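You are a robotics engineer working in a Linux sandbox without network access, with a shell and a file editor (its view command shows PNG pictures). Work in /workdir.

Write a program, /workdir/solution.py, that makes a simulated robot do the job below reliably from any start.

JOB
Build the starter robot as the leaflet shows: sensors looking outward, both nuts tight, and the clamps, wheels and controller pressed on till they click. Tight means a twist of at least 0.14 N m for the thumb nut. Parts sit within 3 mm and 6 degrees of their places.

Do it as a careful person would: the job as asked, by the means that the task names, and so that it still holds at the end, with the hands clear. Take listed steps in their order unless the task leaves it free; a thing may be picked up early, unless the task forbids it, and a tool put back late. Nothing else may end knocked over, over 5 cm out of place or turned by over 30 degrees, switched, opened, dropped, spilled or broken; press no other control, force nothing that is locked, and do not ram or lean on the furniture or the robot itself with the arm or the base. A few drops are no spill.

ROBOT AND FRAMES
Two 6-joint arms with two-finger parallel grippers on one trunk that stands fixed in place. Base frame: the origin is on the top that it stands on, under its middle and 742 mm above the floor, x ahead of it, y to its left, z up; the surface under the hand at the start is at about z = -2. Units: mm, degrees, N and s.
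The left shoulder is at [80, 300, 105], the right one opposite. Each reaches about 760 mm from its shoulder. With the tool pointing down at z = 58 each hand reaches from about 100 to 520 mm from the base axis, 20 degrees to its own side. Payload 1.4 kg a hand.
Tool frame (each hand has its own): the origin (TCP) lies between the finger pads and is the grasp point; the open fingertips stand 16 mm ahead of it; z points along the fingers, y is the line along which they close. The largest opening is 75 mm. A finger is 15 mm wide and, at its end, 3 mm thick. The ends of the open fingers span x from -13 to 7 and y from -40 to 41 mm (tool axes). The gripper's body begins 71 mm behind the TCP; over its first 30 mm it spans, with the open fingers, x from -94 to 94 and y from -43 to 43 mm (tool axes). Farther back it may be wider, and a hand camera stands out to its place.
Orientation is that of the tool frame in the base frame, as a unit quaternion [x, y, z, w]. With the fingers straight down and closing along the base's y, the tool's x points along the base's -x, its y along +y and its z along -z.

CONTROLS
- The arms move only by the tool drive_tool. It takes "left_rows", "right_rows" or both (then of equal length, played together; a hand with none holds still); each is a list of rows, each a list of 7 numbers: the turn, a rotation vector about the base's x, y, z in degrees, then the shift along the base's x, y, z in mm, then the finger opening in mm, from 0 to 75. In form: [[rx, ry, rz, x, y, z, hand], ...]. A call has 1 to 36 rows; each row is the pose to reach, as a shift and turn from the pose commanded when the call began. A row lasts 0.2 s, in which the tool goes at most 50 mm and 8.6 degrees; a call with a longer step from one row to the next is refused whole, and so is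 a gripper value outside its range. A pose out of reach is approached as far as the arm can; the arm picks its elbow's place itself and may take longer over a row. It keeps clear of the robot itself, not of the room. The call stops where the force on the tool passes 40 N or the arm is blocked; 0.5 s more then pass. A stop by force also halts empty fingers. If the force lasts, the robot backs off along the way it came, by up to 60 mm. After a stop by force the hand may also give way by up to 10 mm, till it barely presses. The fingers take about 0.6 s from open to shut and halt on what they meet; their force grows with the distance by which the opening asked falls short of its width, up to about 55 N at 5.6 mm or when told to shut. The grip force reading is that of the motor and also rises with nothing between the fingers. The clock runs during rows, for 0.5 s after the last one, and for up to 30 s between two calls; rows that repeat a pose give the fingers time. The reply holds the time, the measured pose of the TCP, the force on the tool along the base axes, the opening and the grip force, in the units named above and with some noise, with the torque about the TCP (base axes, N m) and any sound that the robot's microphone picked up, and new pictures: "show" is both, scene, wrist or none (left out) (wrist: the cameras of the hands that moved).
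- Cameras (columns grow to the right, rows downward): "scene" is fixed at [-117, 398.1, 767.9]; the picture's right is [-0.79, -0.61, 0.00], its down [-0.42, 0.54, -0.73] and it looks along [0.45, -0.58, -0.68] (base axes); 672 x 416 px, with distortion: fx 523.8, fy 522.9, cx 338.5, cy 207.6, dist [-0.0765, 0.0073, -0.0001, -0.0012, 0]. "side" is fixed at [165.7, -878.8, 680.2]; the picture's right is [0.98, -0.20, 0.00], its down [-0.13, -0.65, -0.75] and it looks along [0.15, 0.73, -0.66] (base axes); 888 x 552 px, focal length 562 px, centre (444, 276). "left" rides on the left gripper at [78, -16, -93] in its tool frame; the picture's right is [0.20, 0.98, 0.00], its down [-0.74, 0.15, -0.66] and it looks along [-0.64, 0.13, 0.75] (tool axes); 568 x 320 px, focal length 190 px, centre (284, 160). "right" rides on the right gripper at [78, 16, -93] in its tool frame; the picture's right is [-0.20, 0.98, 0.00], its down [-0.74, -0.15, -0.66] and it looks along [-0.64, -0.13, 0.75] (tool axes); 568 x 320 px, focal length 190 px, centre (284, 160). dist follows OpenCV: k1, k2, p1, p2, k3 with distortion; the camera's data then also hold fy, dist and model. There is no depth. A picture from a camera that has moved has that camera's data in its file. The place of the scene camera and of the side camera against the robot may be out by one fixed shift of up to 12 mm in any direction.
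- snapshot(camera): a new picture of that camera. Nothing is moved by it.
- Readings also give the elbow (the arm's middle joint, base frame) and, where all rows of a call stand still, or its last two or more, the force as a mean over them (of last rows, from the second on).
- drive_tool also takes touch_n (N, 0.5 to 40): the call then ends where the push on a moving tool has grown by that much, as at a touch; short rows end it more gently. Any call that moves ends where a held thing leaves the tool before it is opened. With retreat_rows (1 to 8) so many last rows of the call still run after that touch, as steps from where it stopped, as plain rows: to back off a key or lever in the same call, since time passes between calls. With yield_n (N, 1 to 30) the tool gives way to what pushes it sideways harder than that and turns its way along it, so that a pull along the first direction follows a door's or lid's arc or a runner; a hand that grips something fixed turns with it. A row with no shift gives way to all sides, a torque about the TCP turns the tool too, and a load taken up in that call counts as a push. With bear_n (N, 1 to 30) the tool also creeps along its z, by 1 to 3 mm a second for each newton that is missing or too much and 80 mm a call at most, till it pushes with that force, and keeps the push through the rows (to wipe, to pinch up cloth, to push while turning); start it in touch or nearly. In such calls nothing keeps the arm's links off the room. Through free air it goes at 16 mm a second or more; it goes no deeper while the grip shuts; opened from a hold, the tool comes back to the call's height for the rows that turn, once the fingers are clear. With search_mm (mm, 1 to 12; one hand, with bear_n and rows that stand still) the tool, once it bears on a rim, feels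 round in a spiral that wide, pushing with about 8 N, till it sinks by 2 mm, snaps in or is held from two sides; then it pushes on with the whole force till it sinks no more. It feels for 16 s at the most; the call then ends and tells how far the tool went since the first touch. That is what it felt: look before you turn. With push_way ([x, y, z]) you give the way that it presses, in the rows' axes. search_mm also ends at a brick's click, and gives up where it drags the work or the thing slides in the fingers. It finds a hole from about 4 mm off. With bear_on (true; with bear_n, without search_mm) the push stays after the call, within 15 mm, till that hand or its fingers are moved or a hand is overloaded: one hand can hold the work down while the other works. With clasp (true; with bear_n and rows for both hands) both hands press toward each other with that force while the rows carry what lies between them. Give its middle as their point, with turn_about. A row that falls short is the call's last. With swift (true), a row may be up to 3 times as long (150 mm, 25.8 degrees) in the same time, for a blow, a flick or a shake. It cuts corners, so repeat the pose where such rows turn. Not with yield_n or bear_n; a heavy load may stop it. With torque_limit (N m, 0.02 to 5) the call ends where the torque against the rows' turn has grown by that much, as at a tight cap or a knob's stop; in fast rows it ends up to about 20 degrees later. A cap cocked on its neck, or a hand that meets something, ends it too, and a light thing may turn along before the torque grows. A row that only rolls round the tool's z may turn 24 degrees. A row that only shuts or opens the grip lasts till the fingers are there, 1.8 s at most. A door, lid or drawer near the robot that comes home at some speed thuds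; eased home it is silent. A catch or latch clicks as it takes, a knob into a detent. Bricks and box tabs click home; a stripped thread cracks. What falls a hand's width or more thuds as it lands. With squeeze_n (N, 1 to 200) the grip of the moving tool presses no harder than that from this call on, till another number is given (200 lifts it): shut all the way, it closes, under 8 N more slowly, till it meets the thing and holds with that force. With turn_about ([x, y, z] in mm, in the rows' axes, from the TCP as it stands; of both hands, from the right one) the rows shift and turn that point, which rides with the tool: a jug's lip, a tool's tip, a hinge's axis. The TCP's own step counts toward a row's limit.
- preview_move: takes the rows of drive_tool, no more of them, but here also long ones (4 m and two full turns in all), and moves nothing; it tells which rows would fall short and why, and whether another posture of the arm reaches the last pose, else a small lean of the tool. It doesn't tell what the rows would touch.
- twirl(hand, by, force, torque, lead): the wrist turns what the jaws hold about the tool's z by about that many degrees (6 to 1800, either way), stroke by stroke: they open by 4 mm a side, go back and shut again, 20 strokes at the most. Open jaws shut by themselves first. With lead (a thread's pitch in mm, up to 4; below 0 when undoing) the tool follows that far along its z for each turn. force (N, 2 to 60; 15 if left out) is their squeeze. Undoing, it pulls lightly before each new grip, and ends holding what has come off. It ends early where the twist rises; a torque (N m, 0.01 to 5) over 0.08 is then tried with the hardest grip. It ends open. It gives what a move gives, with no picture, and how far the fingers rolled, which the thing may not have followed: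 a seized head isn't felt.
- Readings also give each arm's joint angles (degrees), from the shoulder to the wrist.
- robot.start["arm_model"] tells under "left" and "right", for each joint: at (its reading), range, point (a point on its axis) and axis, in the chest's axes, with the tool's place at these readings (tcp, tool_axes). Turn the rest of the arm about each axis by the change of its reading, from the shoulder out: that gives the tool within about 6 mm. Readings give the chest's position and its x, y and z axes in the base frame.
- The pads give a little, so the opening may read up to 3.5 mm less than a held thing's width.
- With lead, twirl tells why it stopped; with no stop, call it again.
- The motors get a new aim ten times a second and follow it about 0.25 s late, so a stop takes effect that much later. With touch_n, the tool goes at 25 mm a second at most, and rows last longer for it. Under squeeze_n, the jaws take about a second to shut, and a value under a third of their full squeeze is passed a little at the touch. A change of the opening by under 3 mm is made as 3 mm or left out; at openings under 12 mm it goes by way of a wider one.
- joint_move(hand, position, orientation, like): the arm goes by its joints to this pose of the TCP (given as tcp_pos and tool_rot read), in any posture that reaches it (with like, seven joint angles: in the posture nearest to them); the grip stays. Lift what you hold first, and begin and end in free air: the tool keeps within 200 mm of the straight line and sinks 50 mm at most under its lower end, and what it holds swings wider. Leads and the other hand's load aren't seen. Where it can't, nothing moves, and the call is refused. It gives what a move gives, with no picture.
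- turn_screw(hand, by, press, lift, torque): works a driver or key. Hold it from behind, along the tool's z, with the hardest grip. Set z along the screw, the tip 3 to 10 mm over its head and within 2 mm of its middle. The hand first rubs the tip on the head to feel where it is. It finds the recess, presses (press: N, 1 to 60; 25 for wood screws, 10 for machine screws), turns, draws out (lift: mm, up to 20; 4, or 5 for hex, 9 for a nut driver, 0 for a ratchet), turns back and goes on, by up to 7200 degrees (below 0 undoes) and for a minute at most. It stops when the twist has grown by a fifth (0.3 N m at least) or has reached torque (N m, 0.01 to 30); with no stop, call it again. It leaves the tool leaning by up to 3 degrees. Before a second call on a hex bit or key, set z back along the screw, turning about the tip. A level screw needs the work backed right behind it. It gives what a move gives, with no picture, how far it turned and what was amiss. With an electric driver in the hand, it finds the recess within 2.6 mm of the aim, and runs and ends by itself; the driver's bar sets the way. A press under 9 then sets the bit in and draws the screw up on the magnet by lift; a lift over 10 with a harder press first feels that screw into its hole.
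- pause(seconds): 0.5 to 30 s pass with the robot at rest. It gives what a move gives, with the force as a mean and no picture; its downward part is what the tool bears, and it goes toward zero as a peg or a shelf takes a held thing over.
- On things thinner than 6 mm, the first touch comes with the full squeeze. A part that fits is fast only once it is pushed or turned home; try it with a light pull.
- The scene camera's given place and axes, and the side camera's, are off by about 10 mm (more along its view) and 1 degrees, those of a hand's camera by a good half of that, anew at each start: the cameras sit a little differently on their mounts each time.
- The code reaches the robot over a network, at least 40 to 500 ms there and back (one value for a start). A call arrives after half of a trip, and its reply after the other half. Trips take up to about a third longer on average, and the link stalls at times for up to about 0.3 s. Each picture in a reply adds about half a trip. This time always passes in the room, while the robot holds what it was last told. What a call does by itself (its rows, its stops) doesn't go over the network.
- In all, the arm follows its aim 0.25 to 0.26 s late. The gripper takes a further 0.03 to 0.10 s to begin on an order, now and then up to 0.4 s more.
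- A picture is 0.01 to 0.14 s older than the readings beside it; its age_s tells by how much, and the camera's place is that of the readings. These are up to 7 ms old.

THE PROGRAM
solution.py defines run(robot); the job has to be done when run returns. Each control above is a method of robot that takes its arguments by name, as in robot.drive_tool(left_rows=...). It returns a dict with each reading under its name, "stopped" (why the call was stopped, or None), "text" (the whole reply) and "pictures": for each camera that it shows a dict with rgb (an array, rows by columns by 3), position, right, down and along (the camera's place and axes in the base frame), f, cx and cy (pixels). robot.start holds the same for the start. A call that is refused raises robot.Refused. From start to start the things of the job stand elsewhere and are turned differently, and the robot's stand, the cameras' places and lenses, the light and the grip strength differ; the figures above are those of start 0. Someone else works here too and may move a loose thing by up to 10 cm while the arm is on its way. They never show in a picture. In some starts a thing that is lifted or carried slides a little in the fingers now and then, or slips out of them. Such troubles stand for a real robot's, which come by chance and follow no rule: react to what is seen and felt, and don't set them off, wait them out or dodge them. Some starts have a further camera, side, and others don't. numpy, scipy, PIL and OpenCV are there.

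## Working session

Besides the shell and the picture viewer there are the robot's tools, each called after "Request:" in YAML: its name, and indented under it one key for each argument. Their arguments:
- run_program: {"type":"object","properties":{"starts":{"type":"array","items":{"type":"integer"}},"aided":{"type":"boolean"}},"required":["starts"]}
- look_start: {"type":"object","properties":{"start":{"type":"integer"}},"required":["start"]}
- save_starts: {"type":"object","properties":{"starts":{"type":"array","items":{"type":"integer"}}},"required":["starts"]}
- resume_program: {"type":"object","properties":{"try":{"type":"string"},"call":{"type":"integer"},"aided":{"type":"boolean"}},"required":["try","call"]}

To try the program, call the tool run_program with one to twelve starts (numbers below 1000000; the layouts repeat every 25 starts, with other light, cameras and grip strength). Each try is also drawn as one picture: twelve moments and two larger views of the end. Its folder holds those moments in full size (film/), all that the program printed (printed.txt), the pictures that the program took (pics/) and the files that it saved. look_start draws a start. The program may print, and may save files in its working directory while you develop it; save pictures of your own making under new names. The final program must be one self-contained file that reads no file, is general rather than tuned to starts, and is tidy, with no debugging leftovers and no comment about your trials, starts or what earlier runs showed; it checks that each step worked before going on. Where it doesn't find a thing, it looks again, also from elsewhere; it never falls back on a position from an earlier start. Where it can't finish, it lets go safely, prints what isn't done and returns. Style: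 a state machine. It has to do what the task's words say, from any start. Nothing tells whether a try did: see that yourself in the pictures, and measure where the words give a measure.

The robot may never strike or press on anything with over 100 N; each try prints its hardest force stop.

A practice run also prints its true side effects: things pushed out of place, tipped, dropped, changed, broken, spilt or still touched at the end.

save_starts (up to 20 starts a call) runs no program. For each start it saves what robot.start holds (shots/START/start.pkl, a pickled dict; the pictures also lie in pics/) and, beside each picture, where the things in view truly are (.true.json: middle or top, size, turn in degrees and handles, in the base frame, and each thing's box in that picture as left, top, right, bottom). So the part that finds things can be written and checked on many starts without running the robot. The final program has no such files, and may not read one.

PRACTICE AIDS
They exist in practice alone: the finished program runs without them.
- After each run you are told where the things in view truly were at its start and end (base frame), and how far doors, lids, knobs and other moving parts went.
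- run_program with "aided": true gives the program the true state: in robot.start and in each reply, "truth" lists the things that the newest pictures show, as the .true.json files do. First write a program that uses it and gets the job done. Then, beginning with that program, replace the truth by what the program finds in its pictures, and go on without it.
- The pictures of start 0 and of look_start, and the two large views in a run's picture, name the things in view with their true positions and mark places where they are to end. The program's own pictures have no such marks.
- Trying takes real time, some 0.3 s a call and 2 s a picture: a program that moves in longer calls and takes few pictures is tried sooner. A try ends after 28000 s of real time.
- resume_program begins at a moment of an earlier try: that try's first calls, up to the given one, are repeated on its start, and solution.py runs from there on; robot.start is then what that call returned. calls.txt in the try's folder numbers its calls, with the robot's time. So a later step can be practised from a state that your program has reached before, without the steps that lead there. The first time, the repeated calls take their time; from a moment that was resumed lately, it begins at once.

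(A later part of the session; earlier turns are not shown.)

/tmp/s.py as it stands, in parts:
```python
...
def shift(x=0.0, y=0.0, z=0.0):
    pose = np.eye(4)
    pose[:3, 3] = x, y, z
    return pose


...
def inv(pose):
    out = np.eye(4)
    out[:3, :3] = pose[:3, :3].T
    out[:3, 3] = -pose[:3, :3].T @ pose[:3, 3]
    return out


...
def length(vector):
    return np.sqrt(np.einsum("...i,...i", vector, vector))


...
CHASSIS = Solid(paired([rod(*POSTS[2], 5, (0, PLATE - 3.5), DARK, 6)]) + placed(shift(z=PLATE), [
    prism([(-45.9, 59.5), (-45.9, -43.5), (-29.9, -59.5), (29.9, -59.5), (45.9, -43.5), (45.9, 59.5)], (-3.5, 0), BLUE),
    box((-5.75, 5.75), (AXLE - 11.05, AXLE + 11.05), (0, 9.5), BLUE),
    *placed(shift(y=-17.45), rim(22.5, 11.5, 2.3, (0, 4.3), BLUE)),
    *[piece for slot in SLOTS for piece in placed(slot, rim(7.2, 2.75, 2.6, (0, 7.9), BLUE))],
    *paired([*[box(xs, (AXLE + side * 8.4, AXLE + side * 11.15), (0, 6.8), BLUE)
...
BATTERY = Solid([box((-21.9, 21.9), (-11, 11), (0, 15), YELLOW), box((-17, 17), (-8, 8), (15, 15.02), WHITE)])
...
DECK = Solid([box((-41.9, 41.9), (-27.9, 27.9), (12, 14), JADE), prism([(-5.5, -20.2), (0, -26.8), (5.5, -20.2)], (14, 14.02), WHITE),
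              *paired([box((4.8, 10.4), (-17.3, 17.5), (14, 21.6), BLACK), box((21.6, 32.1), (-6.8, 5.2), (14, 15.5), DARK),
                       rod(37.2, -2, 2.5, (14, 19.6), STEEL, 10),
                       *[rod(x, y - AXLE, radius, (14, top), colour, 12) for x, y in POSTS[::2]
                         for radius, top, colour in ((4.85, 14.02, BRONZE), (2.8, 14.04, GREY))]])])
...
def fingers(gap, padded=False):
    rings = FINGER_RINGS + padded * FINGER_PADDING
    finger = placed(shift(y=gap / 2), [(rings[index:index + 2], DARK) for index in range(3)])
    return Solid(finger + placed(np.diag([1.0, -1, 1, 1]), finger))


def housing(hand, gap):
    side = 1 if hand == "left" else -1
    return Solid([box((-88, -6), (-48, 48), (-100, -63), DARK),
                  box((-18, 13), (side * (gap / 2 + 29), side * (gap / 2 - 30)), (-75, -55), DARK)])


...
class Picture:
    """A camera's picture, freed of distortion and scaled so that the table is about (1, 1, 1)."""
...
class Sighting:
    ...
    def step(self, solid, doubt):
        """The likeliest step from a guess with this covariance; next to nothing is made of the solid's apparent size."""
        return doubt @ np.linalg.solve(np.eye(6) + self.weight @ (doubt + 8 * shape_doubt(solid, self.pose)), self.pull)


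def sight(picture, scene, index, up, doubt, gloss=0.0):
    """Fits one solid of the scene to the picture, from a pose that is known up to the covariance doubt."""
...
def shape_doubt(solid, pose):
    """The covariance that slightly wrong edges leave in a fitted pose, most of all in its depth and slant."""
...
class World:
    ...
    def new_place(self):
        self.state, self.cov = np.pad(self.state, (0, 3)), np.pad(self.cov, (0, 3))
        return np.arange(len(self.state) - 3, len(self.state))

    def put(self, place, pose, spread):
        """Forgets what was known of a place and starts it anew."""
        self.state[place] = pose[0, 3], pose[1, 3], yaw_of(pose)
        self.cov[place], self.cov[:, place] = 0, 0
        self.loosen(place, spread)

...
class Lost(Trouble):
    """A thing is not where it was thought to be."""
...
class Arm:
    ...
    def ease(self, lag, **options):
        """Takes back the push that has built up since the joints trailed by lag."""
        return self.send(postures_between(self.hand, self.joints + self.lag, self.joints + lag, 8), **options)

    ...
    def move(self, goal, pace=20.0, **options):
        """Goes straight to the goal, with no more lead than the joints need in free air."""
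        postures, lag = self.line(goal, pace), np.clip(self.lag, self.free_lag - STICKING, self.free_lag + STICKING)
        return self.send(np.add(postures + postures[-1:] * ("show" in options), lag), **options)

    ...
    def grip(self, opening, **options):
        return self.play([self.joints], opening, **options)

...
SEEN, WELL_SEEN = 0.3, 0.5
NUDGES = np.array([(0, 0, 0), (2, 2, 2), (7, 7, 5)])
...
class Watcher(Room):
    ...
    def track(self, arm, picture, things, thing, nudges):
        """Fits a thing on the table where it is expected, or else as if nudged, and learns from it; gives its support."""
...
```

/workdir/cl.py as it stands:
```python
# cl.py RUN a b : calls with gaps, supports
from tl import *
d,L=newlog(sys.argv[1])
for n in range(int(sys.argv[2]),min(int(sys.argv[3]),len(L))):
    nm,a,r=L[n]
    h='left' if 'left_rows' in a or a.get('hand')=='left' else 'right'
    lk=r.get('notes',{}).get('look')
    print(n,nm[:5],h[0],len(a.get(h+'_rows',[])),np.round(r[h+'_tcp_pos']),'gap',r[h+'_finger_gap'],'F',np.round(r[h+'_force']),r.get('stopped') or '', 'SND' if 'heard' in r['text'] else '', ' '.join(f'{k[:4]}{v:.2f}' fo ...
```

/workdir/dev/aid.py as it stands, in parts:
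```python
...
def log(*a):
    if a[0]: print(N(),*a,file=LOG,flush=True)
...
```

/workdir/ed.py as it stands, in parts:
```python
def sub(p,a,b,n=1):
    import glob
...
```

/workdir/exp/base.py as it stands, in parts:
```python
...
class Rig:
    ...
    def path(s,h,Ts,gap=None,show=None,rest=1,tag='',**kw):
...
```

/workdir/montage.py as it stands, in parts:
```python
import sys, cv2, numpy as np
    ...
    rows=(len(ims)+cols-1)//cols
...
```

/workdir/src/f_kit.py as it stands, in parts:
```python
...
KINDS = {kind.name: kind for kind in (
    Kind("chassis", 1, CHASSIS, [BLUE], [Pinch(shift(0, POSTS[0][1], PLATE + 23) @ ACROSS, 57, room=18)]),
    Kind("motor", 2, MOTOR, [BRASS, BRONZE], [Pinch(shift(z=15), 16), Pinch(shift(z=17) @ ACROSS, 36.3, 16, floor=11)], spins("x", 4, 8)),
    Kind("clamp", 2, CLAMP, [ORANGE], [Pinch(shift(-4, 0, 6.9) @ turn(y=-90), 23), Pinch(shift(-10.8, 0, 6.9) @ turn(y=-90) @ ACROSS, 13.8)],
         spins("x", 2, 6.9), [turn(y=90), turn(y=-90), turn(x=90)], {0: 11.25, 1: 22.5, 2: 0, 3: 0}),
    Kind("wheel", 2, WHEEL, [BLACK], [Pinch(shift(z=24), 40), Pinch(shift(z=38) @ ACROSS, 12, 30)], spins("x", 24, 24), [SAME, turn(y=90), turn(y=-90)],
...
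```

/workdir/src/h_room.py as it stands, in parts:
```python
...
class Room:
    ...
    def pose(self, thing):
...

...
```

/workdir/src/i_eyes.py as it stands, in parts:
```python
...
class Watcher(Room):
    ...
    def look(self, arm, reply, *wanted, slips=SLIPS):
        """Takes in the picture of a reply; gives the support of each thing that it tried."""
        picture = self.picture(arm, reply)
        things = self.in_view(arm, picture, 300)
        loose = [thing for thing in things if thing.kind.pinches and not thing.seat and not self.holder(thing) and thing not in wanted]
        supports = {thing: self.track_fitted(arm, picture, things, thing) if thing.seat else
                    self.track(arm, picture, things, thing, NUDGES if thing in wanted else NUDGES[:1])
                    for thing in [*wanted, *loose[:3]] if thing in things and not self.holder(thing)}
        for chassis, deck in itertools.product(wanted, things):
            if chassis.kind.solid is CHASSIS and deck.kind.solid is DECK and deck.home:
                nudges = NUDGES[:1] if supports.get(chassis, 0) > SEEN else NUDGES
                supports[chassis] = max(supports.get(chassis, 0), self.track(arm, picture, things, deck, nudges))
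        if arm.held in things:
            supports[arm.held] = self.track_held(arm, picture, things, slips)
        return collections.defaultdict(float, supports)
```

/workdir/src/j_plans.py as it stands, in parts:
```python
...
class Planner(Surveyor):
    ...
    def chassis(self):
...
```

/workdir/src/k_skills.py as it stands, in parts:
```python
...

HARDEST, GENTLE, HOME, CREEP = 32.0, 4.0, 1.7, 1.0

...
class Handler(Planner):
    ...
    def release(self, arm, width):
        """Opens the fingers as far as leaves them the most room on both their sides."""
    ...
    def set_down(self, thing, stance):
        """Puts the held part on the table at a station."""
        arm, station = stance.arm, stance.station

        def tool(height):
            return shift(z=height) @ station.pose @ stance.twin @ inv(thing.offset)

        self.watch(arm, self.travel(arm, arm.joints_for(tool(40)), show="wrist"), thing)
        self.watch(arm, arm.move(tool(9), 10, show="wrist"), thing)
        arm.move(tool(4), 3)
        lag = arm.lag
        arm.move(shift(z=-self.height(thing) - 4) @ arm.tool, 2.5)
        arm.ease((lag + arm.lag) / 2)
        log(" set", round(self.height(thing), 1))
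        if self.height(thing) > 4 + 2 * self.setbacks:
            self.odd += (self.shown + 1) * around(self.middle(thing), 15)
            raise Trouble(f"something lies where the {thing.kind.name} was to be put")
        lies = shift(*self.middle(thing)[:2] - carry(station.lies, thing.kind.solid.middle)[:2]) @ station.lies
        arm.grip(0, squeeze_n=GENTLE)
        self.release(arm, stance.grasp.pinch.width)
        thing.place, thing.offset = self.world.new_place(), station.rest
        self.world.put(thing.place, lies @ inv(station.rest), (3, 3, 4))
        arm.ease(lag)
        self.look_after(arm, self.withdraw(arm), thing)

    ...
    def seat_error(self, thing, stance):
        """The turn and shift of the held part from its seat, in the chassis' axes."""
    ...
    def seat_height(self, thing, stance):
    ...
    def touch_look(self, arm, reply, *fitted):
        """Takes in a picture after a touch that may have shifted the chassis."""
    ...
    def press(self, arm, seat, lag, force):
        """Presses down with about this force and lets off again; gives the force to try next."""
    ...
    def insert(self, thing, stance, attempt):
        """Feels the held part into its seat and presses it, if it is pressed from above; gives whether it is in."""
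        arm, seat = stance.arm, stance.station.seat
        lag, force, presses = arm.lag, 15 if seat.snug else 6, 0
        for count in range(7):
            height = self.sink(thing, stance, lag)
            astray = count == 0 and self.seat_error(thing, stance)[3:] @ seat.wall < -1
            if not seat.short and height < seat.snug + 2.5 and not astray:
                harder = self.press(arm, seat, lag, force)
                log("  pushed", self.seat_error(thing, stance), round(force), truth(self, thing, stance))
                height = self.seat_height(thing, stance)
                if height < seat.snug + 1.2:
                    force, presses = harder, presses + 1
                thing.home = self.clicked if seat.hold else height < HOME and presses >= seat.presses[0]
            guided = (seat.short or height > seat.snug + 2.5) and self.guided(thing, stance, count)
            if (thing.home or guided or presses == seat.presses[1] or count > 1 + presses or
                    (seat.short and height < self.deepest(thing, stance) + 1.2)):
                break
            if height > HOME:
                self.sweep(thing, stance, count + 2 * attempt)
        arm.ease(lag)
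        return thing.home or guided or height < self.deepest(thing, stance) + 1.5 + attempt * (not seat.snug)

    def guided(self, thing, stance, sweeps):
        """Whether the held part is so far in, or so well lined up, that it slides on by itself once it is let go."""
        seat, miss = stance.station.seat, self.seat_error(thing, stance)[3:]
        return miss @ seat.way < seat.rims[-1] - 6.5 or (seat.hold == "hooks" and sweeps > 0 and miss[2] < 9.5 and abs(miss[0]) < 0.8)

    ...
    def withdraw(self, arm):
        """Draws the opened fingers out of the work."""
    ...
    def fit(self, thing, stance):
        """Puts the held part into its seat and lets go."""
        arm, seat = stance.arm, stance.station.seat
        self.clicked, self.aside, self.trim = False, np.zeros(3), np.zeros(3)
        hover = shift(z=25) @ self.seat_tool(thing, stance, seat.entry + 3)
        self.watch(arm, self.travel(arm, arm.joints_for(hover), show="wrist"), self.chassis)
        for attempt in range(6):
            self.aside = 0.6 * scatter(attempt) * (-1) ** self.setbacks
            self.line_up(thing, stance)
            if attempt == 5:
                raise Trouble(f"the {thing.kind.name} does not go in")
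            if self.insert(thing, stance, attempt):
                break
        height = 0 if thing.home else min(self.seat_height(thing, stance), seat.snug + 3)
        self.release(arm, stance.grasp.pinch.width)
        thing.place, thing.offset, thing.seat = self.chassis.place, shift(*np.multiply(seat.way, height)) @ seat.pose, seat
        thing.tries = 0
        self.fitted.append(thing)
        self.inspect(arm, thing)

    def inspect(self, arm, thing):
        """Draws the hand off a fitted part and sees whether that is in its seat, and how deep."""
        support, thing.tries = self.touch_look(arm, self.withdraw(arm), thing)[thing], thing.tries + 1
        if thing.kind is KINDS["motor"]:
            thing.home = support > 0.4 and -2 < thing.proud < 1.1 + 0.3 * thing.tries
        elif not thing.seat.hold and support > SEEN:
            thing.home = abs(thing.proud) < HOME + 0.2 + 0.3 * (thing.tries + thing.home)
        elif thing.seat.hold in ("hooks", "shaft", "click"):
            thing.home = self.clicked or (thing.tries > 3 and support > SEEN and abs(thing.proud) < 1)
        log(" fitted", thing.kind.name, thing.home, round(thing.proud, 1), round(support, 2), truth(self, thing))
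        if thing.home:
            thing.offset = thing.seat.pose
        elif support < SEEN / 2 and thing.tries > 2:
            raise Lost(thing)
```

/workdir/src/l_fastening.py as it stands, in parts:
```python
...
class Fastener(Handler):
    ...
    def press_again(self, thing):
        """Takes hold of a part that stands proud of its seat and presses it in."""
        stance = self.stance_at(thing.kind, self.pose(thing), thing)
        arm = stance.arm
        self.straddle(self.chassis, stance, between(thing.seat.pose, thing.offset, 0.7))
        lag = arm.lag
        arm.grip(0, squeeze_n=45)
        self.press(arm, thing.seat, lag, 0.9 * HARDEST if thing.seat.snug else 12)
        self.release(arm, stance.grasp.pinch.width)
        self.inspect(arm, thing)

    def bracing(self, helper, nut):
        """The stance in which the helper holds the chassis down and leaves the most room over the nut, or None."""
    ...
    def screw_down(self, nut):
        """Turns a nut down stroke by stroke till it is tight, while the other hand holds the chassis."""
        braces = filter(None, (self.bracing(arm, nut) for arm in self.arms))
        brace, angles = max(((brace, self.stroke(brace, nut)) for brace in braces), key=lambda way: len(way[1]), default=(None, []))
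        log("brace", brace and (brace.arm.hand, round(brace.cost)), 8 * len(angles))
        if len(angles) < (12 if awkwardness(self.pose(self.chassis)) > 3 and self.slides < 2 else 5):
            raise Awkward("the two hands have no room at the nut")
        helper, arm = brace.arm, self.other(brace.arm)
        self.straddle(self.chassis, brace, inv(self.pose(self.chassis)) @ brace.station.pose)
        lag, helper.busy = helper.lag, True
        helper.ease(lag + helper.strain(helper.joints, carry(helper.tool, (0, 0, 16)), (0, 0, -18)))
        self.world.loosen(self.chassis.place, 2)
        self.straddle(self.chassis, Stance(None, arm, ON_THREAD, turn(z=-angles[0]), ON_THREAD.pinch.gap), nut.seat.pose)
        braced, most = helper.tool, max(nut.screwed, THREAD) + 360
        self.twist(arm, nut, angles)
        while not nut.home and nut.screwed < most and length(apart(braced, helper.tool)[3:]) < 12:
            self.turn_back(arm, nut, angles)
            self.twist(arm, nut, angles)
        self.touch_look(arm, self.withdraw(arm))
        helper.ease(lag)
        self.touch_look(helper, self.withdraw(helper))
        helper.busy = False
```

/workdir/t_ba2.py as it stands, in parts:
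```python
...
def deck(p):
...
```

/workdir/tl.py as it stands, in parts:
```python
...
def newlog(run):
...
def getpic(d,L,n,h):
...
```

```bash
cd /workdir; sed -n 1,210p src/h_room.py
```

```text
# ------------------------------------------------------------------ the room that the arms have

HAND_HULL = Solid([box((-92, 13), (-50, 50), (-110, -55), DARK), box((-88, -55), (-45, 45), (-60, -45), DARK),
                   box((55, 97), (-36, 36), (-130, -82), DARK), rod(-44, 0, 36, (-250, -110), DARK, 8)])
HAND_POINTS = HAND_HULL.skeleton(12)
HAND = Kind("hand", 0, Solid(HAND_HULL.pieces + fingers(0).pieces))
LINK = Kind("link", 0, Solid([rod(0, 0, 55, (-45, 45), DARK, 8)]))
MAST = (-5, 0)
FIXTURES = Solid([rod(0, 0, 54, (-9, 52), DARK), rod(0, 0, 43, (52, 108), DARK), rod(*MAST, 28, (108, 700), DARK),
                  *[rod(*BASE[hand][:2], radius, heights, DARK) for hand in HANDS for radius, heights in ((42, (0, 60)), (55, (60, 170)))]])
FOOTED = Solid(FIXTURES.pieces + [box((14, 106), (BASE[hand][1] - 108, BASE[hand][1] + 108), (-5, 4), DARK) for hand in HANDS])
AMPLE, FAR = 22.0, 33.0
SURROUNDINGS = Solid([box((-2000, 2000), (200, 900), (-900, 2000), DARK), box((330, 2000), (130, 900), (-900, 2000), DARK),
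                      box((-2000, -680), (-90, 900), (-900, 310), DARK)])
INWARD = {"left": -1, "right": 1}
DRAWN_IN, TUCKED = (0, 102, 80), (-10, 121, 81)
SCATTER = np.array([18, 15, 15, 12, 8, 30])


def folded(swing, fold=TUCKED, roll=0.0):
    """The posture in which the shoulder, elbow and wrist take this fold."""
    return np.r_[swing, fold, 0, np.clip(roll, -45, 45)]


def link_points(hand, joints):
    """Points along the middle of an arm, from its shoulder by way of its wrist motor to its camera."""
    frames = joint_frames(hand, joints)
    marks = [*(frame[:3, 3] for frame in frames[1:4]), *carry(frames[4], [(-50, 0, 0), (0, 0, 0)]),
             *carry(frames[-1], [(-50, 0, -70), (0, 0, -25), (55, 0, -95)])]
    return np.vstack([np.linspace(a, b, int(length(b - a) / 35) + 2) for a, b in zip(marks, marks[1:])])


@functools.lru_cache(maxsize=None)
def finger_shape(gap):
    solid = fingers(gap, padded=True)
    return solid, solid.skeleton(3)


def gap_between(one, other, pose):
    """The distance between two (solid, points) pairs, the other at pose in the frame of the one."""
    if length(carry(pose, other[0].middle) - one[0].middle) > one[0].radius + other[0].radius + FAR:
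        return FAR
    return min(one[0].distance(carry(pose, other[1]), FAR), other[0].distance(carry(inv(pose), one[1]), FAR))


def paced(postures, spares):
    """Some of the closely spaced postures of a leg: more of them near its ends and where there is little room."""
    index = 0
    while index < len(postures):
        index += int(np.clip(min(min(spares[index:index + 6]) / 5, 1 + index, (len(postures) - index + 1) / 2), 1, 4))
        yield postures[index - 1]


class Room:
    """The arms and the things, and the free ways among them."""

    def __init__(self, robot):
        self.robot, self.world, self.things, self.upset, self.clicked = robot, World(), [], set(), False
        self.setbacks = self.slides = self.drags = self.stops = self.drops = self.leeway = 0
        self.dice = np.random.default_rng(0)
        self.arms = [Arm(hand, self.world, self.call) for hand in HANDS]
        self.take_in(robot.start)

    def take_in(self, reply):
        for arm in self.arms:
            arm.read(reply)
        self.clicked |= bool(re.search("click|snap", str(reply.get("heard"))))
        for arm in self.arms:
            if arm.held and arm.gap < min(arm.grasp.pinch.width - 5, 6):
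                raise Lost(arm.held)
        return reply

    def call(self, control, **arguments):
        try:
            return self.take_in(getattr(self.robot, control)(**arguments))
        except self.robot.Refused as refusal:
            raise Refusal(f"{control} was refused: {refusal}")

    def other(self, arm):
        return self.arms[arm is self.arms[0]]

    def holder(self, thing):
        return next((arm for arm in self.arms if arm.held is thing), None)

    def pose(self, thing):
        arm = self.holder(thing)
        return (arm.tool if arm else self.world.pose(thing.place)) @ thing.offset

    def add(self, kind, rest, pose, spread):
        thing = Thing(kind, self.world.new_place(), rest)
        self.world.put(thing.place, pose @ inv(rest), spread)
        self.things.append(thing)
        return thing

    def obstacles(self, *ignored):
        """The kinds and poses of the things that lie about, and of an arm that is at work."""
        obstacles = [(thing.kind, self.pose(thing)) for thing in self.things if thing not in ignored and not self.holder(thing)]
        obstacles += [(kind, pose @ shift(x, -self.leeway)) for kind, pose in obstacles
                      for x in (-self.leeway, self.leeway) if x and kind.name == "leaflet"]
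        for arm in self.arms:
            if arm.busy and arm not in ignored:
                obstacles += [(HAND, arm.tool)] + [(LINK, shift(*point)) for point in link_points(arm.hand, arm.joints)[:-11:2]]
        return obstacles

    def clearance(self, arm, tool, gap, obstacles, load=None):
        """How many mm the arm has to spare with its tool at this pose; the fingers need none, the rest some."""
        table, back, hand, tips = self.world.table, inv(tool), (HAND_HULL, HAND_POINTS), finger_shape(round(gap))
        hull = carry(tool, HAND_POINTS)
        spare = [AMPLE, carry(tool, tips[0].corners)[:, 2].min() - table, hull[:, 2].min() - table - 3,
                 FIXTURES.distance(np.vstack([hull, carry(tool, tips[0].corners)]), FAR) - 6 + self.setbacks]
        if load:
            spare.append(carry(tool @ load.offset, load.kind.solid.corners)[:, 2].min() - table)
        for kind, pose in obstacles:
            shape, tall = (kind.solid, kind.skeleton), kind.name == "leaflet"
            spare += [gap_between(tips, shape, back @ pose) - 8 * tall, gap_between(hand, shape, back @ pose) - 3 - 8 * tall]
            if tall:
                links = link_points(arm.hand, inverse(arm.hand, tool))[7:-8]
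                wall = min(SURROUNDINGS.distance(carry(inv(pose), links), 80) - 45, SURROUNDINGS.distance(carry(inv(pose), hull), 80) - 15,
                           length(links[:, :2] - MAST).min() - 75)
                spare += [kind.solid.distance(carry(inv(pose), links), 80) - 50, max(wall, wall / 3)]
            if load:
                spare.append(gap_between((load.kind.solid, load.kind.skeleton), shape, inv(load.offset) @ back @ pose))
        return min(spare)

    def raised(self, arm, joints, height):
        """The posture with the tool lifted to this height."""
        pose = forward(arm.hand, joints)
        return np.clip(inverse(arm.hand, shift(z=max(height - pose[2, 3], 0)) @ pose), LOWEST + 4, HIGHEST - 4)

    def detours(self, arm, start, goal):
        """Ever more roundabout lists of postures to pass between two others."""
        yield []
        for drawn_in in ([], *([folded(joints[0], fold, joints[5]) for joints in (start, goal)] for fold in (DRAWN_IN, TUCKED))):
            for height in (85, 110, 140):
                yield [self.raised(arm, start, height), *drawn_in, self.raised(arm, goal, height)]
        for _ in range(200):
            yield [self.raised(arm, joints + (folded(joints[0]) - joints) * self.dice.random() + self.dice.normal(0, SCATTER), 100)
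                   for joints in (start, goal)]

    def route(self, arm, goal, gap):
        """Postures that lead to the posture goal through free air, with more room the farther they are from the two ends."""
        start, obstacles, ways = arm.joints, self.obstacles(arm), []

        def spare(joints):
            bumps = [length(joint_frames(arm.hand, joints)[4][:3, 3] - bump) / 2 - 15 for bump in arm.bumps]
            return min([self.clearance(arm, self.world.tool(arm.hand, joints), gap, obstacles, arm.held), *bumps])

        ends = np.array([forward(arm.hand, joints)[:3, 3] for joints in (start, goal)])
        least = np.array([spare(start), spare(goal)]) - 1
        floor = min(8, *least) - self.setbacks
        for detour in self.detours(arm, start, goal):
            legs = [postures_between(arm.hand, a, b, 11) for a, b in itertools.pairwise([start, *detour, goal])]
            postures = np.vstack(legs)
            spares = list(itertools.takewhile(lambda room: room >= floor, map(spare, postures)))
            if len(spares) == len(postures):
                away = np.array([length(ends - forward(arm.hand, joints)[:3, 3]) for joints in postures])
                wished = np.minimum(least + away / 2, np.maximum(least, 0) + away / 5).min(1).clip(max=18)
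                shares = np.split(spares, np.cumsum([len(leg) for leg in legs]))
                ways.append(((wished - spares).max(), [joints for leg in zip(legs, shares) for joints in paced(*leg)]))
                ways.sort(key=lambda way: way[0])
                if ways[0][0] < len(ways):
                    break
        if not ways:
            raise Trouble(f"the {arm.hand} arm has no free way")
        return ways[0][1] + [goal]

    def travel(self, arm, goal, opening=None, **options):
        """Takes the arm to the posture goal; the other arm first gets out of its way, unless it is at work."""
        postures = self.route(arm, goal, max(arm.gap, opening or 0))
        if not self.other(arm).busy:
            self.make_way(self.other(arm), np.vstack([link_points(arm.hand, joints) for joints in postures]))
        return self.follow(arm, postures, opening, **options)

    def make_way(self, arm, swept):
        """Folds the arm and swings it aside if it is near these points."""
        def distance(joints):
            return length(link_points(arm.hand, joints)[:, None] - swept).min()

        aside = [folded(swing * INWARD[arm.hand], fold) for fold in (TUCKED, DRAWN_IN) for swing in sorted(range(-120, 106, 15), key=abs)]
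        for joints in sorted([arm.joints, *aside], key=lambda joints: -min(distance(joints) + 8 * (joints is arm.joints), 215)):
            if distance(joints) < 115:
                break
            if joints is arm.joints:
                return
            if self.clearance(arm, self.world.tool(arm.hand, joints), arm.gap, self.obstacles(arm)) > 5:
                with contextlib.suppress(Trouble):
                    self.follow(arm, self.route(arm, joints, arm.gap))
                    return
        raise Trouble(f"the {arm.hand} arm cannot get out of the way")

    def follow(self, arm, postures, opening=None, **options):
        """Plays the postures, and goes on after a row that fell a little short; backs off what blocks the arm, and notes where."""
        start, goal = arm.joints, postures[-1]
        if (np.abs(arm.lag - arm.free_lag) > STICKING).any():
            arm.anchor()
        for _ in range(5):
            reply = arm.play(postures + [goal] * ("show" in options), opening, **options)
            misses = np.abs(np.subtract(postures, arm.joints)).max(1)
            if reply["stopped"] or "meet" in reply["text"]:
                arm.bumps.append(joint_frames(arm.hand, postures[min(misses.argmin() + 1, len(misses) - 1)])[4][:3, 3])
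                if reply["stopped"]:
                    arm.send([start, *postures][max(misses.argmin() - 1, 0):][:1])
                break
            if misses[-1] < 5 or length(apart(forward(arm.hand, arm.joints), forward(arm.hand, goal))) < 12:
                arm.free_lag = arm.lag
                return reply
            postures = postures[misses.argmin() + 1:] or [goal]
        raise Trouble(f"the {arm.hand} arm did not arrive")
```

```bash
cd /workdir; cat src/ib_survey.py
```

```text
# ------------------------------------------------------------------ looking over the table

CELLS = np.mgrid[-90:900:25, -750:751:25, 10:11].reshape(3, -1).T.astype(float)
NARROW = 14.0
CLEAR_FIND, LEAFLET_FOUND = 0.38, 150


def stated_camera(data):
    pose = shift(*data["position"])
    pose[:3, :3] = Rotation.from_matrix(np.c_[data["right"], data["down"], data["along"]]).as_matrix()
    return pose


def around(point, width):
    """A bell of height 1 over the cells of the table."""
    return np.exp(-0.5 * (length(CELLS[:, :2] - point[:2]) / width) ** 2)


class Surveyor(Watcher):
    def __init__(self, robot):
        super().__init__(robot)
        self.leaflet, self.unseen, self.fitted = None, np.ones(len(CELLS)), []
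        self.odd, self.shown = np.zeros((2, len(CELLS)))
        self.views = [(arm, arm.joints, self.picture(arm, robot.start)) for arm in self.arms]

    def middle(self, thing):
        return carry(self.pose(thing), thing.kind.solid.middle)

    def all_of(self, kind):
        return [thing for thing in self.things if thing.kind is kind]

    def loose(self, thing):
        return bool(thing.kind.colours) and not thing.seat and not self.holder(thing)

    def forget(self, thing):
        """Drops what is known of a thing and of what is fitted on it, and draws the next looks to where it was."""
        self.unseen += 3 * around(self.middle(thing), 70)
        gone = [thing] + self.fitted * (thing.kind is KINDS["chassis"])
        self.things = [other for other in self.things if other not in gone]

    def unexplained(self):
        """For each cell of the table, how much of it doesn't look bare though no known thing is near."""
        outlines = np.vstack([carry(self.pose(thing), thing.kind.skeleton) for thing in self.things if not self.holder(thing)])
        return self.odd / (self.shown + 0.3) * (KDTree(outlines[:, :2]).query(CELLS[:, :2])[0] > 25)

    def hand_views(self):
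        return [(picture, self.world.tool(arm.hand, joints) @ arm.mount) for arm, joints, picture in self.views]

    def locate_leaflet(self):
        """Finds the leaflet in the first pictures, or else with the arms tucked in and turned to and fro."""
        fixed = [data for camera, data in self.robot.start["pictures"].items() if camera not in HANDS]
        for swing in (None, 0, 35, -35, 70):
            for arm in self.arms * (swing is not None):
                goal = folded(self.views[HANDS.index(arm.hand)][1][0] + max(swing, 0) * INWARD[arm.hand], roll=swing)
                reply = self.follow(arm, postures_between(arm.hand, arm.joints, goal, 30), NARROW, show="both")
                self.views.append((arm, arm.joints, self.picture(arm, reply)))
                fixed[0] = reply["pictures"]["scene"]
            pose, score = find_leaflet([(Picture(data), stated_camera(data)) for data in fixed] + self.hand_views())
            if score > LEAFLET_FOUND:
                self.leaflet, self.leeway = self.add(KINDS["leaflet"], SAME, pose, 0), 45
                return
        raise Trouble("the leaflet was not found")

    def crowding(self, arm, postures):
        """How near to the leaflet, and to the walls behind it, an arm comes on its way through these postures."""
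        links = [carry(inv(self.pose(self.leaflet)), link_points(arm.hand, joints)[7:]) for joints in postures]
        nearness = 130 - np.array([(LEAFLET.distance(points, 130), SURROUNDINGS.distance(points, 130)) for points in links])
        return nearness[:, 0].max() ** 3 / 60 + nearness[-1] @ nearness[-1] + 8 * abs(postures[-1][0] - arm.joints[0])

    def leave_leaflet(self, arm):
        """Takes a hand that starts near the leaflet straight away from its side or its face, and draws the arm in."""
        if self.clearance(arm, arm.tool, arm.gap, self.obstacles()) < 10:
            leaflet = self.pose(self.leaflet)
            along, back, _ = carry(inv(leaflet), arm.tool[:3, 3])
            away = leaflet[:3, :3] @ ((55 * np.sign(along), -8, 0) if back > 20 else (0, -50, 0))
            arm.move(shift(*away) @ arm.tool, 12, opening=NARROW)
            ways = [postures_between(arm.hand, arm.joints, folded(arm.joints[0] + swing, fold), 25)
                    for swing in range(-30, 31, 10) for fold in (DRAWN_IN, TUCKED)]
            self.follow(arm, min(ways, key=lambda postures: self.crowding(arm, postures)))

    def leaflet_shown(self, picture, camera):
        """How much of the leaflet's print a hand's camera has before it, above the fingers."""
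        view = inv(camera) @ self.pose(self.leaflet) @ turn(x=60)
        points = carry(view, np.mgrid[-200:201:40, 20:300:40, 0:1].reshape(3, -1).T)
        shown = (points[:, 2] > 20) & picture.holds(picture.project(points)) & (points[:, 1] < np.abs(points[:, 0]))
        return shown @ np.clip(-unit(points) @ view[:3, 2], 0, 0.5)

    def refine_leaflet(self, leeway):
        """Fits the leaflet to the best views of it; from then on the arms give it this leeway."""
        views = sorted(self.hand_views(), key=lambda view: -self.leaflet_shown(*view))
        pose, score = find_leaflet(views[:7], self.pose(self.leaflet))
        if score > LEAFLET_FOUND:
            self.world.put(self.leaflet.place, pose, 0)
            self.leeway = min(self.leeway, leeway)
        log("leaflet", pose[:2, 3], round(yaw_of(pose)), round(score))

    def kit_area(self, points):
        """How likely a part is to lie at these points: the kit is spread in front of the leaflet and beside it."""
        along, back, _ = np.moveaxis(carry(inv(self.pose(self.leaflet)), points), -1, 0)
        return (np.clip((590 - np.abs(along)) / 170, 0, 1) * np.clip((560 + back) / 160, 0, 1) *
                (back < np.where(np.abs(along) < 200, 20, 170)))

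    def sharpness(self, arm, tool):
        """For each cell of the table, how well the hand's camera shows it from this pose, from 0 to 1."""
        picture, view, hand = self.views[HANDS.index(arm.hand)][2], inv(tool @ arm.mount), inv(arm.mount)
        points = carry(view, CELLS)
        seen = (points[:, 2] > 20) & picture.holds(picture.project(points), 22) & (length(points) < FARTHEST + 40)
        scene = [(fingers(NARROW + 10), hand), (fingers(0), hand), (housing(arm.hand, NARROW), hand), (FIXTURES, view),
                 (LEAFLET, view @ self.pose(self.leaflet))]
        seen[seen] = render(scene, points[seen] / points[seen, 2:], np.zeros(3))[0] < 0
        return seen * np.clip((FARTHEST + 40 - length(points)) / 150, 0, 1)

    def viewpoints(self):
        """The poses from which the table can be looked at, each with its arm and what it shows of the table and of the leaflet."""
        found, obstacles = [], self.obstacles()
        stances = [(reach, 105, 0, roll) for reach in (170, 250, 330, 410) for roll in (-100, -50, 0, 50, 100)]
        stances += [(reach, height, tilt, roll) for reach, height, tilt in ((490, 105, -15), (580, 105, -35)) for roll in (-80, -35, 0, 35, 80)]
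        for arm, swing, (reach, height, tilt, roll) in itertools.product(self.arms, range(-75, 106, 15), stances):
            tool = (shift(*BASE[arm.hand][:2], height) @ turn(z=swing * INWARD[arm.hand]) @ shift(reach) @
                    turn(y=tilt) @ DOWN @ turn(z=roll))
            if (self.kit_area(tool[:3, 3]) > 0 and joint_room(arm.joints_for(tool)) > 2 and
                    self.clearance(arm, tool, NARROW, obstacles) > 12):
                found.append((arm, tool, np.r_[self.sharpness(arm, tool), self.leaflet_shown(self.views[0][2], tool @ arm.mount)]))
        return found

    def likely_rests(self, kind):
        """Parts lie as they were laid out till one is upset; none is on a stand once all its stands are empty."""
        stands = self.all_of(KINDS.get(kind.name + " stand"))
        return kind.rests[len(stands) >= kind.count:] if kind in self.upset else [SAME]

    def lenience(self, kind):
        """By what factor an upset part may look less like itself, the longer it gives trouble."""
        return 1 + 0.12 * min(self.setbacks, 4) * (kind in self.upset)

    def spot(self, arm, picture):
        """The clear finds of a picture, no two at one place, and the kinds looked for; doubtful ones draw the next looks."""
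        chassis = KINDS["chassis"]
        built = [thing for thing in self.things if thing.seat or self.holder(thing) or thing is self.leaflet]
        built += self.all_of(chassis) * any(thing.seat for thing in built)
        robot = [(FIXTURES, inv(arm.camera)), (HAND.solid, inv(arm.camera) @ self.other(arm).tool)]
        view = Overhead(picture, arm.camera, self.world.table, self.scene(arm, built) + robot, self.kit_area)
        kinds = [kind for kind in KINDS.values() if kind.colours and sum(thing.kind is kind for thing in built) < kind.count]
        if self.fitted and chassis in kinds:
            pieces = CHASSIS.pieces + [piece for thing in self.fitted for piece in placed(thing.offset, thing.kind.solid.pieces)]
            colours = [BLUE, *{thing.kind.colours[0] for thing in self.fitted} - {BLACK, CREAM}]
            finds = [replace(find, kind=chassis, support=find.support * (1 + len(self.fitted) / 60))
                     for find in view.finds(replace(chassis, solid=Solid(pieces), colours=colours), [SAME])]
            kinds = [chassis]
        else:
            finds = [replace(find, support=find.support * self.lenience(kind), hue=find.hue + 2 * self.lenience(kind) - 2)
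                     for kind in kinds for find in view.finds(kind, self.likely_rests(kind))]
        clear = []
        for find in sorted(finds, key=lambda find: -find.score - find.support - min(find.kind.solid.radius, 30) / 100):
            if any(length(unit(find.middle) * length(other.middle) - other.middle) <
                   0.75 * max(find.kind.solid.radius, min(other.kind.solid.radius, 45)) for other in clear):
                continue
            if find.support > CLEAR_FIND and find.shown > 0.7 and find.hue > 0:
                clear.append(find)
            elif find.support > 0.3 and find.hue > 0.3 and len(self.all_of(find.kind)) < find.kind.count:
                self.unseen *= 1 + 3 * around(carry(arm.camera, find.middle), 20)
        return clear, view, kinds

    def surprise(self, arm, find, thing):
        """The slopes, weight and size of the turn and shift from where a thing is expected to a find."""
        middle, found = self.middle(thing), arm.camera @ find.pose
        slopes = self.world.slopes(arm.hand, arm.joints, thing.place, shift(*middle))[2:]
        sight_line, period = np.r_[0, unit(carry(arm.camera, find.middle) - arm.camera[:3, 3])], thing.kind.period(find.rest)
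        yaw = (yaw_of(found @ inv(self.pose(thing))) + period / 2) % period - period / 2
        alike = find.rest is thing.offset and abs(yaw) < 30
        weight = np.diag([alike * (period > 45) / 7 ** 2, *[1 / 2.5 ** 2] * 3]) - np.outer(sight_line, sight_line) / 2.51 ** 2
        return slopes, weight, np.r_[yaw, carry(arm.camera, find.middle) - middle], alike

    def oddness(self, arm, find, thing):
        slopes, weight, miss, _ = self.surprise(arm, find, thing)
        return miss @ np.linalg.solve(np.eye(4) + weight @ slopes @ self.world.cov @ slopes.T, weight @ miss)

    def credit(self, arm, find, thing):
        """Learns from a find that shows this thing."""
        slopes, weight, miss, alike = self.surprise(arm, find, thing)
        self.world.learn(slopes, weight, weight @ miss)
        worth = np.clip((find.support - 0.3) / 0.15, 0, 1.5) * min(250 / length(find.middle), 1) ** 2
        thing.belief, thing.lead = min(thing.belief + worth, 2.3), min(thing.lead + (1 if alike else -1) * find.lead * worth, 0.3)
        if thing.lead < 0:
            thing.offset, thing.lead = find.rest, -thing.lead
            self.world.put(thing.place, arm.camera @ find.pose @ inv(find.rest), (3, 3, 7))

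    def scan(self, arm, reply):
        """Takes in the parts that the picture of a reply shows, and doubts those that it should show and doesn't."""
        picture = self.picture(arm, reply)
        self.views.append((arm, arm.joints, picture))
        self.unseen *= 1 - 0.8 * self.sharpness(arm, arm.tool)
        finds, view, kinds = self.spot(arm, picture)
        self.odd, self.shown = view.clutter(CELLS) + (self.odd, self.shown)
        missed = [thing for thing in self.things if self.loose(thing) and thing.kind in kinds]
        while finds:
            pairs = [(self.oddness(arm, find, thing), find, thing) for find in finds for thing in missed if thing.kind is find.kind]
            oddness, find, thing = min(pairs + [(20, finds[0], None)], key=lambda pair: pair[0])
            finds.remove(find)
            missed = [other for other in missed if other is not thing]
            self.credit(arm, find, thing or self.add(find.kind, find.rest, arm.camera @ find.pose, (200, 200, 40)))
        for thing in missed:
            thing.belief -= 0.7 * view.shows(carry(inv(arm.camera), self.middle(thing)))
        self.weed(missed)

    def weed(self, missed):
        """Forgets things that are disbelieved, one too many of their kind, or a piece of a larger one."""
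        for kind in KINDS.values():
            ranked = sorted(self.all_of(kind), key=lambda thing: -thing.belief - 9 * (not self.loose(thing)) + 0.1 * (thing in missed))
            larger = [other for other in self.things if other.kind.solid.radius > kind.solid.radius + 5 and other.belief > 1]
            for index, thing in enumerate(ranked):
                within = any(other.kind.solid.distance(carry(inv(self.pose(other)), [self.middle(thing)]), 9) < 3 and
                             (other not in missed or thing in missed) for other in larger)
                if self.loose(thing) and (thing.belief < 0 or within or (index >= kind.count and ranked[kind.count - 1].sure)):
                    self.things.remove(thing)

    def lacking(self, kinds):
        return [kind for kind in kinds if sum(thing.sure for thing in self.all_of(kind)) < kind.count]

    def at_hand(self, kind):
        """Whether a loose part of this kind is known for sure."""
        return any(thing.sure and self.loose(thing) for thing in self.all_of(kind))

    def survey(self, kinds, looks, enough=lambda: False):
        """Looks from one place after another till all parts of these kinds are known for sure, or enough is."""
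        used = []
        for count in range(looks):
            if not self.lacking(kinds) or enough():
                break
            if self.leeway and count in (3, 6, 10):
                self.refine_leaflet(60 / count)
            if count in (0, 3, 6, 10):
                viewpoints = self.viewpoints()
            interest = self.unseen * self.kit_area(CELLS) * np.maximum(40 * self.unexplained() - 5, 1)
            interest *= any(len(self.all_of(kind)) < kind.count for kind in kinds)
            interest += sum(4 * around(self.middle(thing), 15) for thing in self.things if thing.kind in kinds and not thing.sure)
            interest = np.r_[interest, 3 * (self.leeway > 30)]
            arm, tool, _ = max(viewpoints, key=lambda view: view[2] @ interest * all(length(apart(view[1], old)) > 30 for old in used))
            used.append(tool)
            with contextlib.suppress(Trouble):
                self.scan(arm, self.travel(arm, arm.joints_for(tool), None if arm.held else NARROW, show="wrist"))
```

```bash
cd /workdir; cat > t_rv.py <<'E'
from tl import *
import re
def sup(d,L,n):
    lk=L[n][2]['notes']['look']; h=lk[0]; p=Picture(getpic(d,L,n,h)); hand=inv(lk[2])
    th=[(k,T) for k,T,_ in lk[3] if length(T[:3,3])<300 and T[2,3]>30]
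    scene=[(KINDS[k].solid,T) for k,T in th]+[(fingers(lk[1]),hand),(housing(h,lk[1]),hand)]
    up=[T for k,T in th if k=='chassis'][0][:3,2]; out=[]
    for i,(k,T) in enumerate(th):
        if k in ('battery','sensor'):
            doubt=np.diag([1,1,1,.3,.3,4.]); s=sight(p,scene,i,up,doubt+shape_doubt(KINDS[k].solid,T),gloss=0.6)
            out.append(f"{k[0]}{s.support:.2f}/{s.count}"+(f"/{s.step(KINDS[k].solid,doubt)[5]:.0f}" if s.count else ''))
    return ' '.join(out)
for r in sorted(glob.glob('runs/'+sys.argv[1])):
    d,L=newlog(r[5:])
    ns=[int(l.split()[0]) for l in open(r+'/dbg.txt') if re.search('fitted (deck|controller) True',l)]
    print(r[-2:],' | '.join(sup(d,L,n) for n in ns))
E
python3 t_rv.py '048*'
```

```text
50 s0.67/40/-0 s0.64/151/0 s0.55/56/0 b0.84/195/0 | s0.83/37/0 s0.52/143/0 s0.67/74/0 b0.92/173/0
52 s0.64/32/0 s0.33/74/-1 b0.73/99/-0 s0.60/15/1 | b0.68/77/-1 s0.47/61/-1 s0.69/29/0 s0.61/21/1
54 b0.80/196/0 s0.00/0 s0.00/0 s0.42/100/-1 | b0.69/77/-0 s0.71/61/-0 s0.52/31/-1 s0.79/29/-0
56 s0.84/44/-0 s0.42/173/1 s0.75/56/0 b0.75/209/-0 | b0.31/58/-5 s0.63/31/-0 s0.74/55/-1 s0.49/48/-1
58 b0.84/207/0 s0.50/53/-0 s0.66/115/0 s0.40/44/-0 | b0.81/165/-0 s0.57/70/-0 s0.46/111/-0 s0.62/44/-0
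60 b0.76/98/-0 s0.44/29/0 s0.46/57/-1 s0.00/0 | b0.73/96/-1 s0.54/27/-0 s0.52/36/-0 s0.39/32/-1
62 
64 b0.73/72/-0 s0.61/31/-0 s0.78/60/-1 s0.70/32/-0 | b0.74/80/-0 s0.73/37/0 s0.73/56/-0 s0.67/19/-0
66 s0.68/114/1 s0.52/86/0 b0.93/181/-1 s0.62/117/0 | s0.71/43/-0 s0.69/39/-0 b0.83/80/-0 s0.53/23/-0
68 
70 b0.94/203/0 s0.59/163/1 s0.57/35/0 s0.00/0 | b0.73/182/-1 s0.49/125/1 s0.65/68/-0 s0.59/97/-0
74 
```

```bash
cd /workdir; cat > /tmp/e.py <<'E'
import sys; sys.path.insert(0,'/workdir')
from ed import *
sub('k','''        self.release(arm, stance.grasp.pinch.width)
        thing.place, thing.offset, thing.seat = self.chassis.place, shift(*np.multiply(seat.way, height)) @ seat.pose, seat
        thing.tries = 0
        self.fitted.append(thing)
''','''        thing.place, thing.offset, thing.seat = self.chassis.place, shift(*np.multiply(seat.way, height)) @ seat.pose, seat
        thing.tries = 0
        self.fitted.append(thing)
        self.release(arm, stance.grasp.pinch.width)
''')
sub('k','''        self.release(arm, stance.grasp.pinch.width)
        thing.place, thing.offset = self.world.new_place(), station.rest
        self.world.put(thing.place, lies @ inv(station.rest), (3, 3, 4))
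''','''        thing.place, thing.offset = self.world.new_place(), station.rest
        self.world.put(thing.place, lies @ inv(station.rest), (3, 3, 4))
        self.release(arm, stance.grasp.pinch.width)
''')
sub('k','''            guided = (seat.short or''','''            if length(np.cross(self.seat_error(thing, stance)[3:], seat.way)) > BESIDE and not self.clicked:
                return self.back_out(thing, stance, lag)
            guided = (seat.short or''')
sub('k','''    def guided(self, thing, stance, sweeps):''','''    def back_out(self, thing, stance, lag):
        """Draws a held part that has gone down beside its seat straight out again."""
        arm, seat, thing.home = stance.arm, stance.station.seat, False
        way = self.pose(self.chassis)[:3, :3] @ seat.way * (seat.entry + 6 - self.seat_height(thing, stance))
        log("  beside")
        arm.ease(lag)
        arm.move(shift(*way) @ arm.tool, 4)
        return False

    def guided(self, thing, stance, sweeps):''')
sub('k','HARDEST, GENTLE, HOME, CREEP = 32.0, 4.0, 1.7, 1.0','HARDEST, GENTLE = 32.0, 4.0\nHOME, BESIDE, CREEP = 1.7, 5.5, 1.0')
sub('k','''        elif not thing.seat.hold and support > SEEN:
            thing.home = abs(thing.proud) < HOME + 0.2 + 0.3 * (thing.tries + thing.home)
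''','''        elif not thing.seat.hold:
            thing.home = (support > 0.36 or thing.tries > 1) and abs(thing.proud) < HOME + 0.2 + 0.3 * (thing.tries + thing.home)
''')
sub('l','''        arm.grip(0, squeeze_n=45)
        self.press(''','''        arm.grip(0, squeeze_n=45)
        if abs(arm.gap - stance.grasp.pinch.width) > 4:
            arm.grip(stance.gap)
            self.withdraw(arm)
            raise Lost(thing)
        self.press(''')
sub('l','''        helper.ease(lag)
        self.touch_look(helper''','''        helper.ease(lag)
        helper.move(shift(z=20) @ helper.tool @ shift(z=-5), 5)
        self.touch_look(helper''')
sub('i','''        for chassis, deck in itertools.product(wanted, things):
            if chassis.kind.solid is CHASSIS and deck.kind.solid is DECK and deck.home:
                nudges = NUDGES[:1] if supports.get(chassis, 0) > SEEN else NUDGES
                supports[chassis] = max(supports.get(chassis, 0), self.track(arm, picture, things, deck, nudges))
''','''        for chassis, rider in itertools.product(wanted, things):
            seen = supports.get(chassis, 0) > SEEN
            if chassis.kind.solid is CHASSIS and rider.home and rider.kind.solid in ((DECK,) if seen else (DECK, BATTERY)):
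                supports[chassis] = max(supports.get(chassis, 0), self.track(arm, picture, things, rider, NUDGES[:1] if seen else NUDGES))
''') if 0 else None
E
python3 /tmp/e.py; cat ed.py; python3 cl.py 048_start70 70 90 | cut -c1-130; python3 cl.py 048_start70 1096 1110 | cut -c1-130
```

```text
def sub(p,a,b,n=1):
    import glob
    p=p if '/' in p or p.endswith('.py') else glob.glob(f'/workdir/src/{p}_*.py')[0]
    s=open(p).read(); assert a in s,(p,a); open(p,'w').write(s.replace(a,b) if n==0 else s.replace(a,b,n))
def cut(p,a,z,b):
    """replace from a up to (not including) z"""
    import glob
    p=p if '/' in p or p.endswith('.py') else glob.glob(f'/workdir/src/{p}_*.py')[0]
    s=open(p).read(); i=s.index(a); j=s.index(z,i+1) if z else len(s); open(p,'w').write(s[:i]+b+s[j:])
70 drive l 4 [356.  86.  32.] gap 15.2 F [-1.  0.  1.]   chas0.53 deck0.00 moto0.43 spac0.75 clam0.00
71 drive l 4 [355.  86.  31.] gap 15.2 F [ 1. -0.  1.]   chas0.54 deck0.00 moto0.42 spac0.71 clam0.00
72 drive l 4 [356.  86.  27.] gap 15.2 F [ 0.  0. 15.]   
73 drive l 4 [355.  86.  28.] gap 15.2 F [ 2. -1.  2.]   chas0.53 deck0.00 moto0.43 spac0.71 clam0.00
74 drive l 1 [355.  86.  29.] gap 15.2 F [ 1. -0.  0.]   
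75 drive l 1 [354.  86.  29.] gap 19.4 F [0. 1. 0.]   
76 drive l 7 [354.  87.  72.] gap 19.4 F [-0.  0. -0.]   chas0.54 deck0.38 moto0.47 cont0.51 clam0.01
77 drive l 11 [193. 300. 109.] gap 19.4 F [ 1. -1.  0.]   
78 drive r 26 [461.  35.  54.] gap 36.5 F [ 1. -1.  1.]   chas0.10 clam0.08 deck0.14 nut0.03
79 joint r 0 [461.  35.  54.] gap 36.5 F [-1. -1. -1.]   
80 drive r 5 [442.  29.  84.] gap 36.5 F [1. 1. 0.]   
81 drive r 22 [ 190. -302.  109.] gap 36.5 F [0. 0. 1.]   
82 drive l 15 [328. -30.  62.] gap 37.2 F [-1.  1.  0.]   chas0.51 sens0.67 whee0.64 clam0.07
83 joint l 0 [328. -30.  62.] gap 37.2 F [ 0. -1. -1.]   
84 drive l 4 [326. -31.  85.] gap 37.2 F [ 0.  1. -0.]   
85 drive l 14 [193. 301. 109.] gap 37.2 F [-1. -2. -0.]   
86 drive r 23 [411.  59. 111.] gap 14.4 F [-0. -1.  0.]   
87 drive r 14 [482.  68.  62.] gap 36.5 F [-0. -1.  1.]   deck0.14 whee0.16 clam0.02
88 joint r 0 [483.  68.  62.] gap 36.5 F [-0. -0.  0.]   
89 drive r 4 [471.  62.  84.] gap 36.5 F [-2. -2. -0.]   
1096 drive r 1 [355.  35.  61.] gap 20.9 F [ 0. -3.  0.]   
1097 drive r 10 [356.  36.  56.] gap 20.5 F [5. 3. 5.]   
1098 drive r 1 [356.  36.  56.] gap 32.7 F [4. 4. 1.]   
1099 drive r 13 [349.  27.  72.] gap 32.7 F [ 1.  0. -2.]   chas0.47
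1100 drive r 5 [351.  34.  76.] gap 32.7 F [-0. -1. -1.]   
1101 drive r 3 [352.  34.  76.] gap 32.7 F [0. 1. 1.]   
1102 drive r 3 [353.  36.  78.] gap 32.7 F [-1. -1.  0.]   
1103 drive r 2 [352.  35.  74.] gap 32.7 F [-2. -3.  0.]   
1104 drive r 6 [353.  33.  69.] gap 32.7 F [-1. -0.  4.]   
1105 drive r 4 [352.  34.  69.] gap 32.7 F [-0.  1.  5.]   
1106 drive r 4 [353.  34.  68.] gap 32.7 F [1. 1. 7.]   
1107 drive r 4 [353.  34.  68.] gap 32.7 F [-0.  3.  8.]   
1108 drive r 1 [352.  34.  69.] gap 0.0 F [1. 0. 4.]   
1109 drive r 1 [355.  35.  61.] gap 33.1 F [0. 1. 0.]   
```

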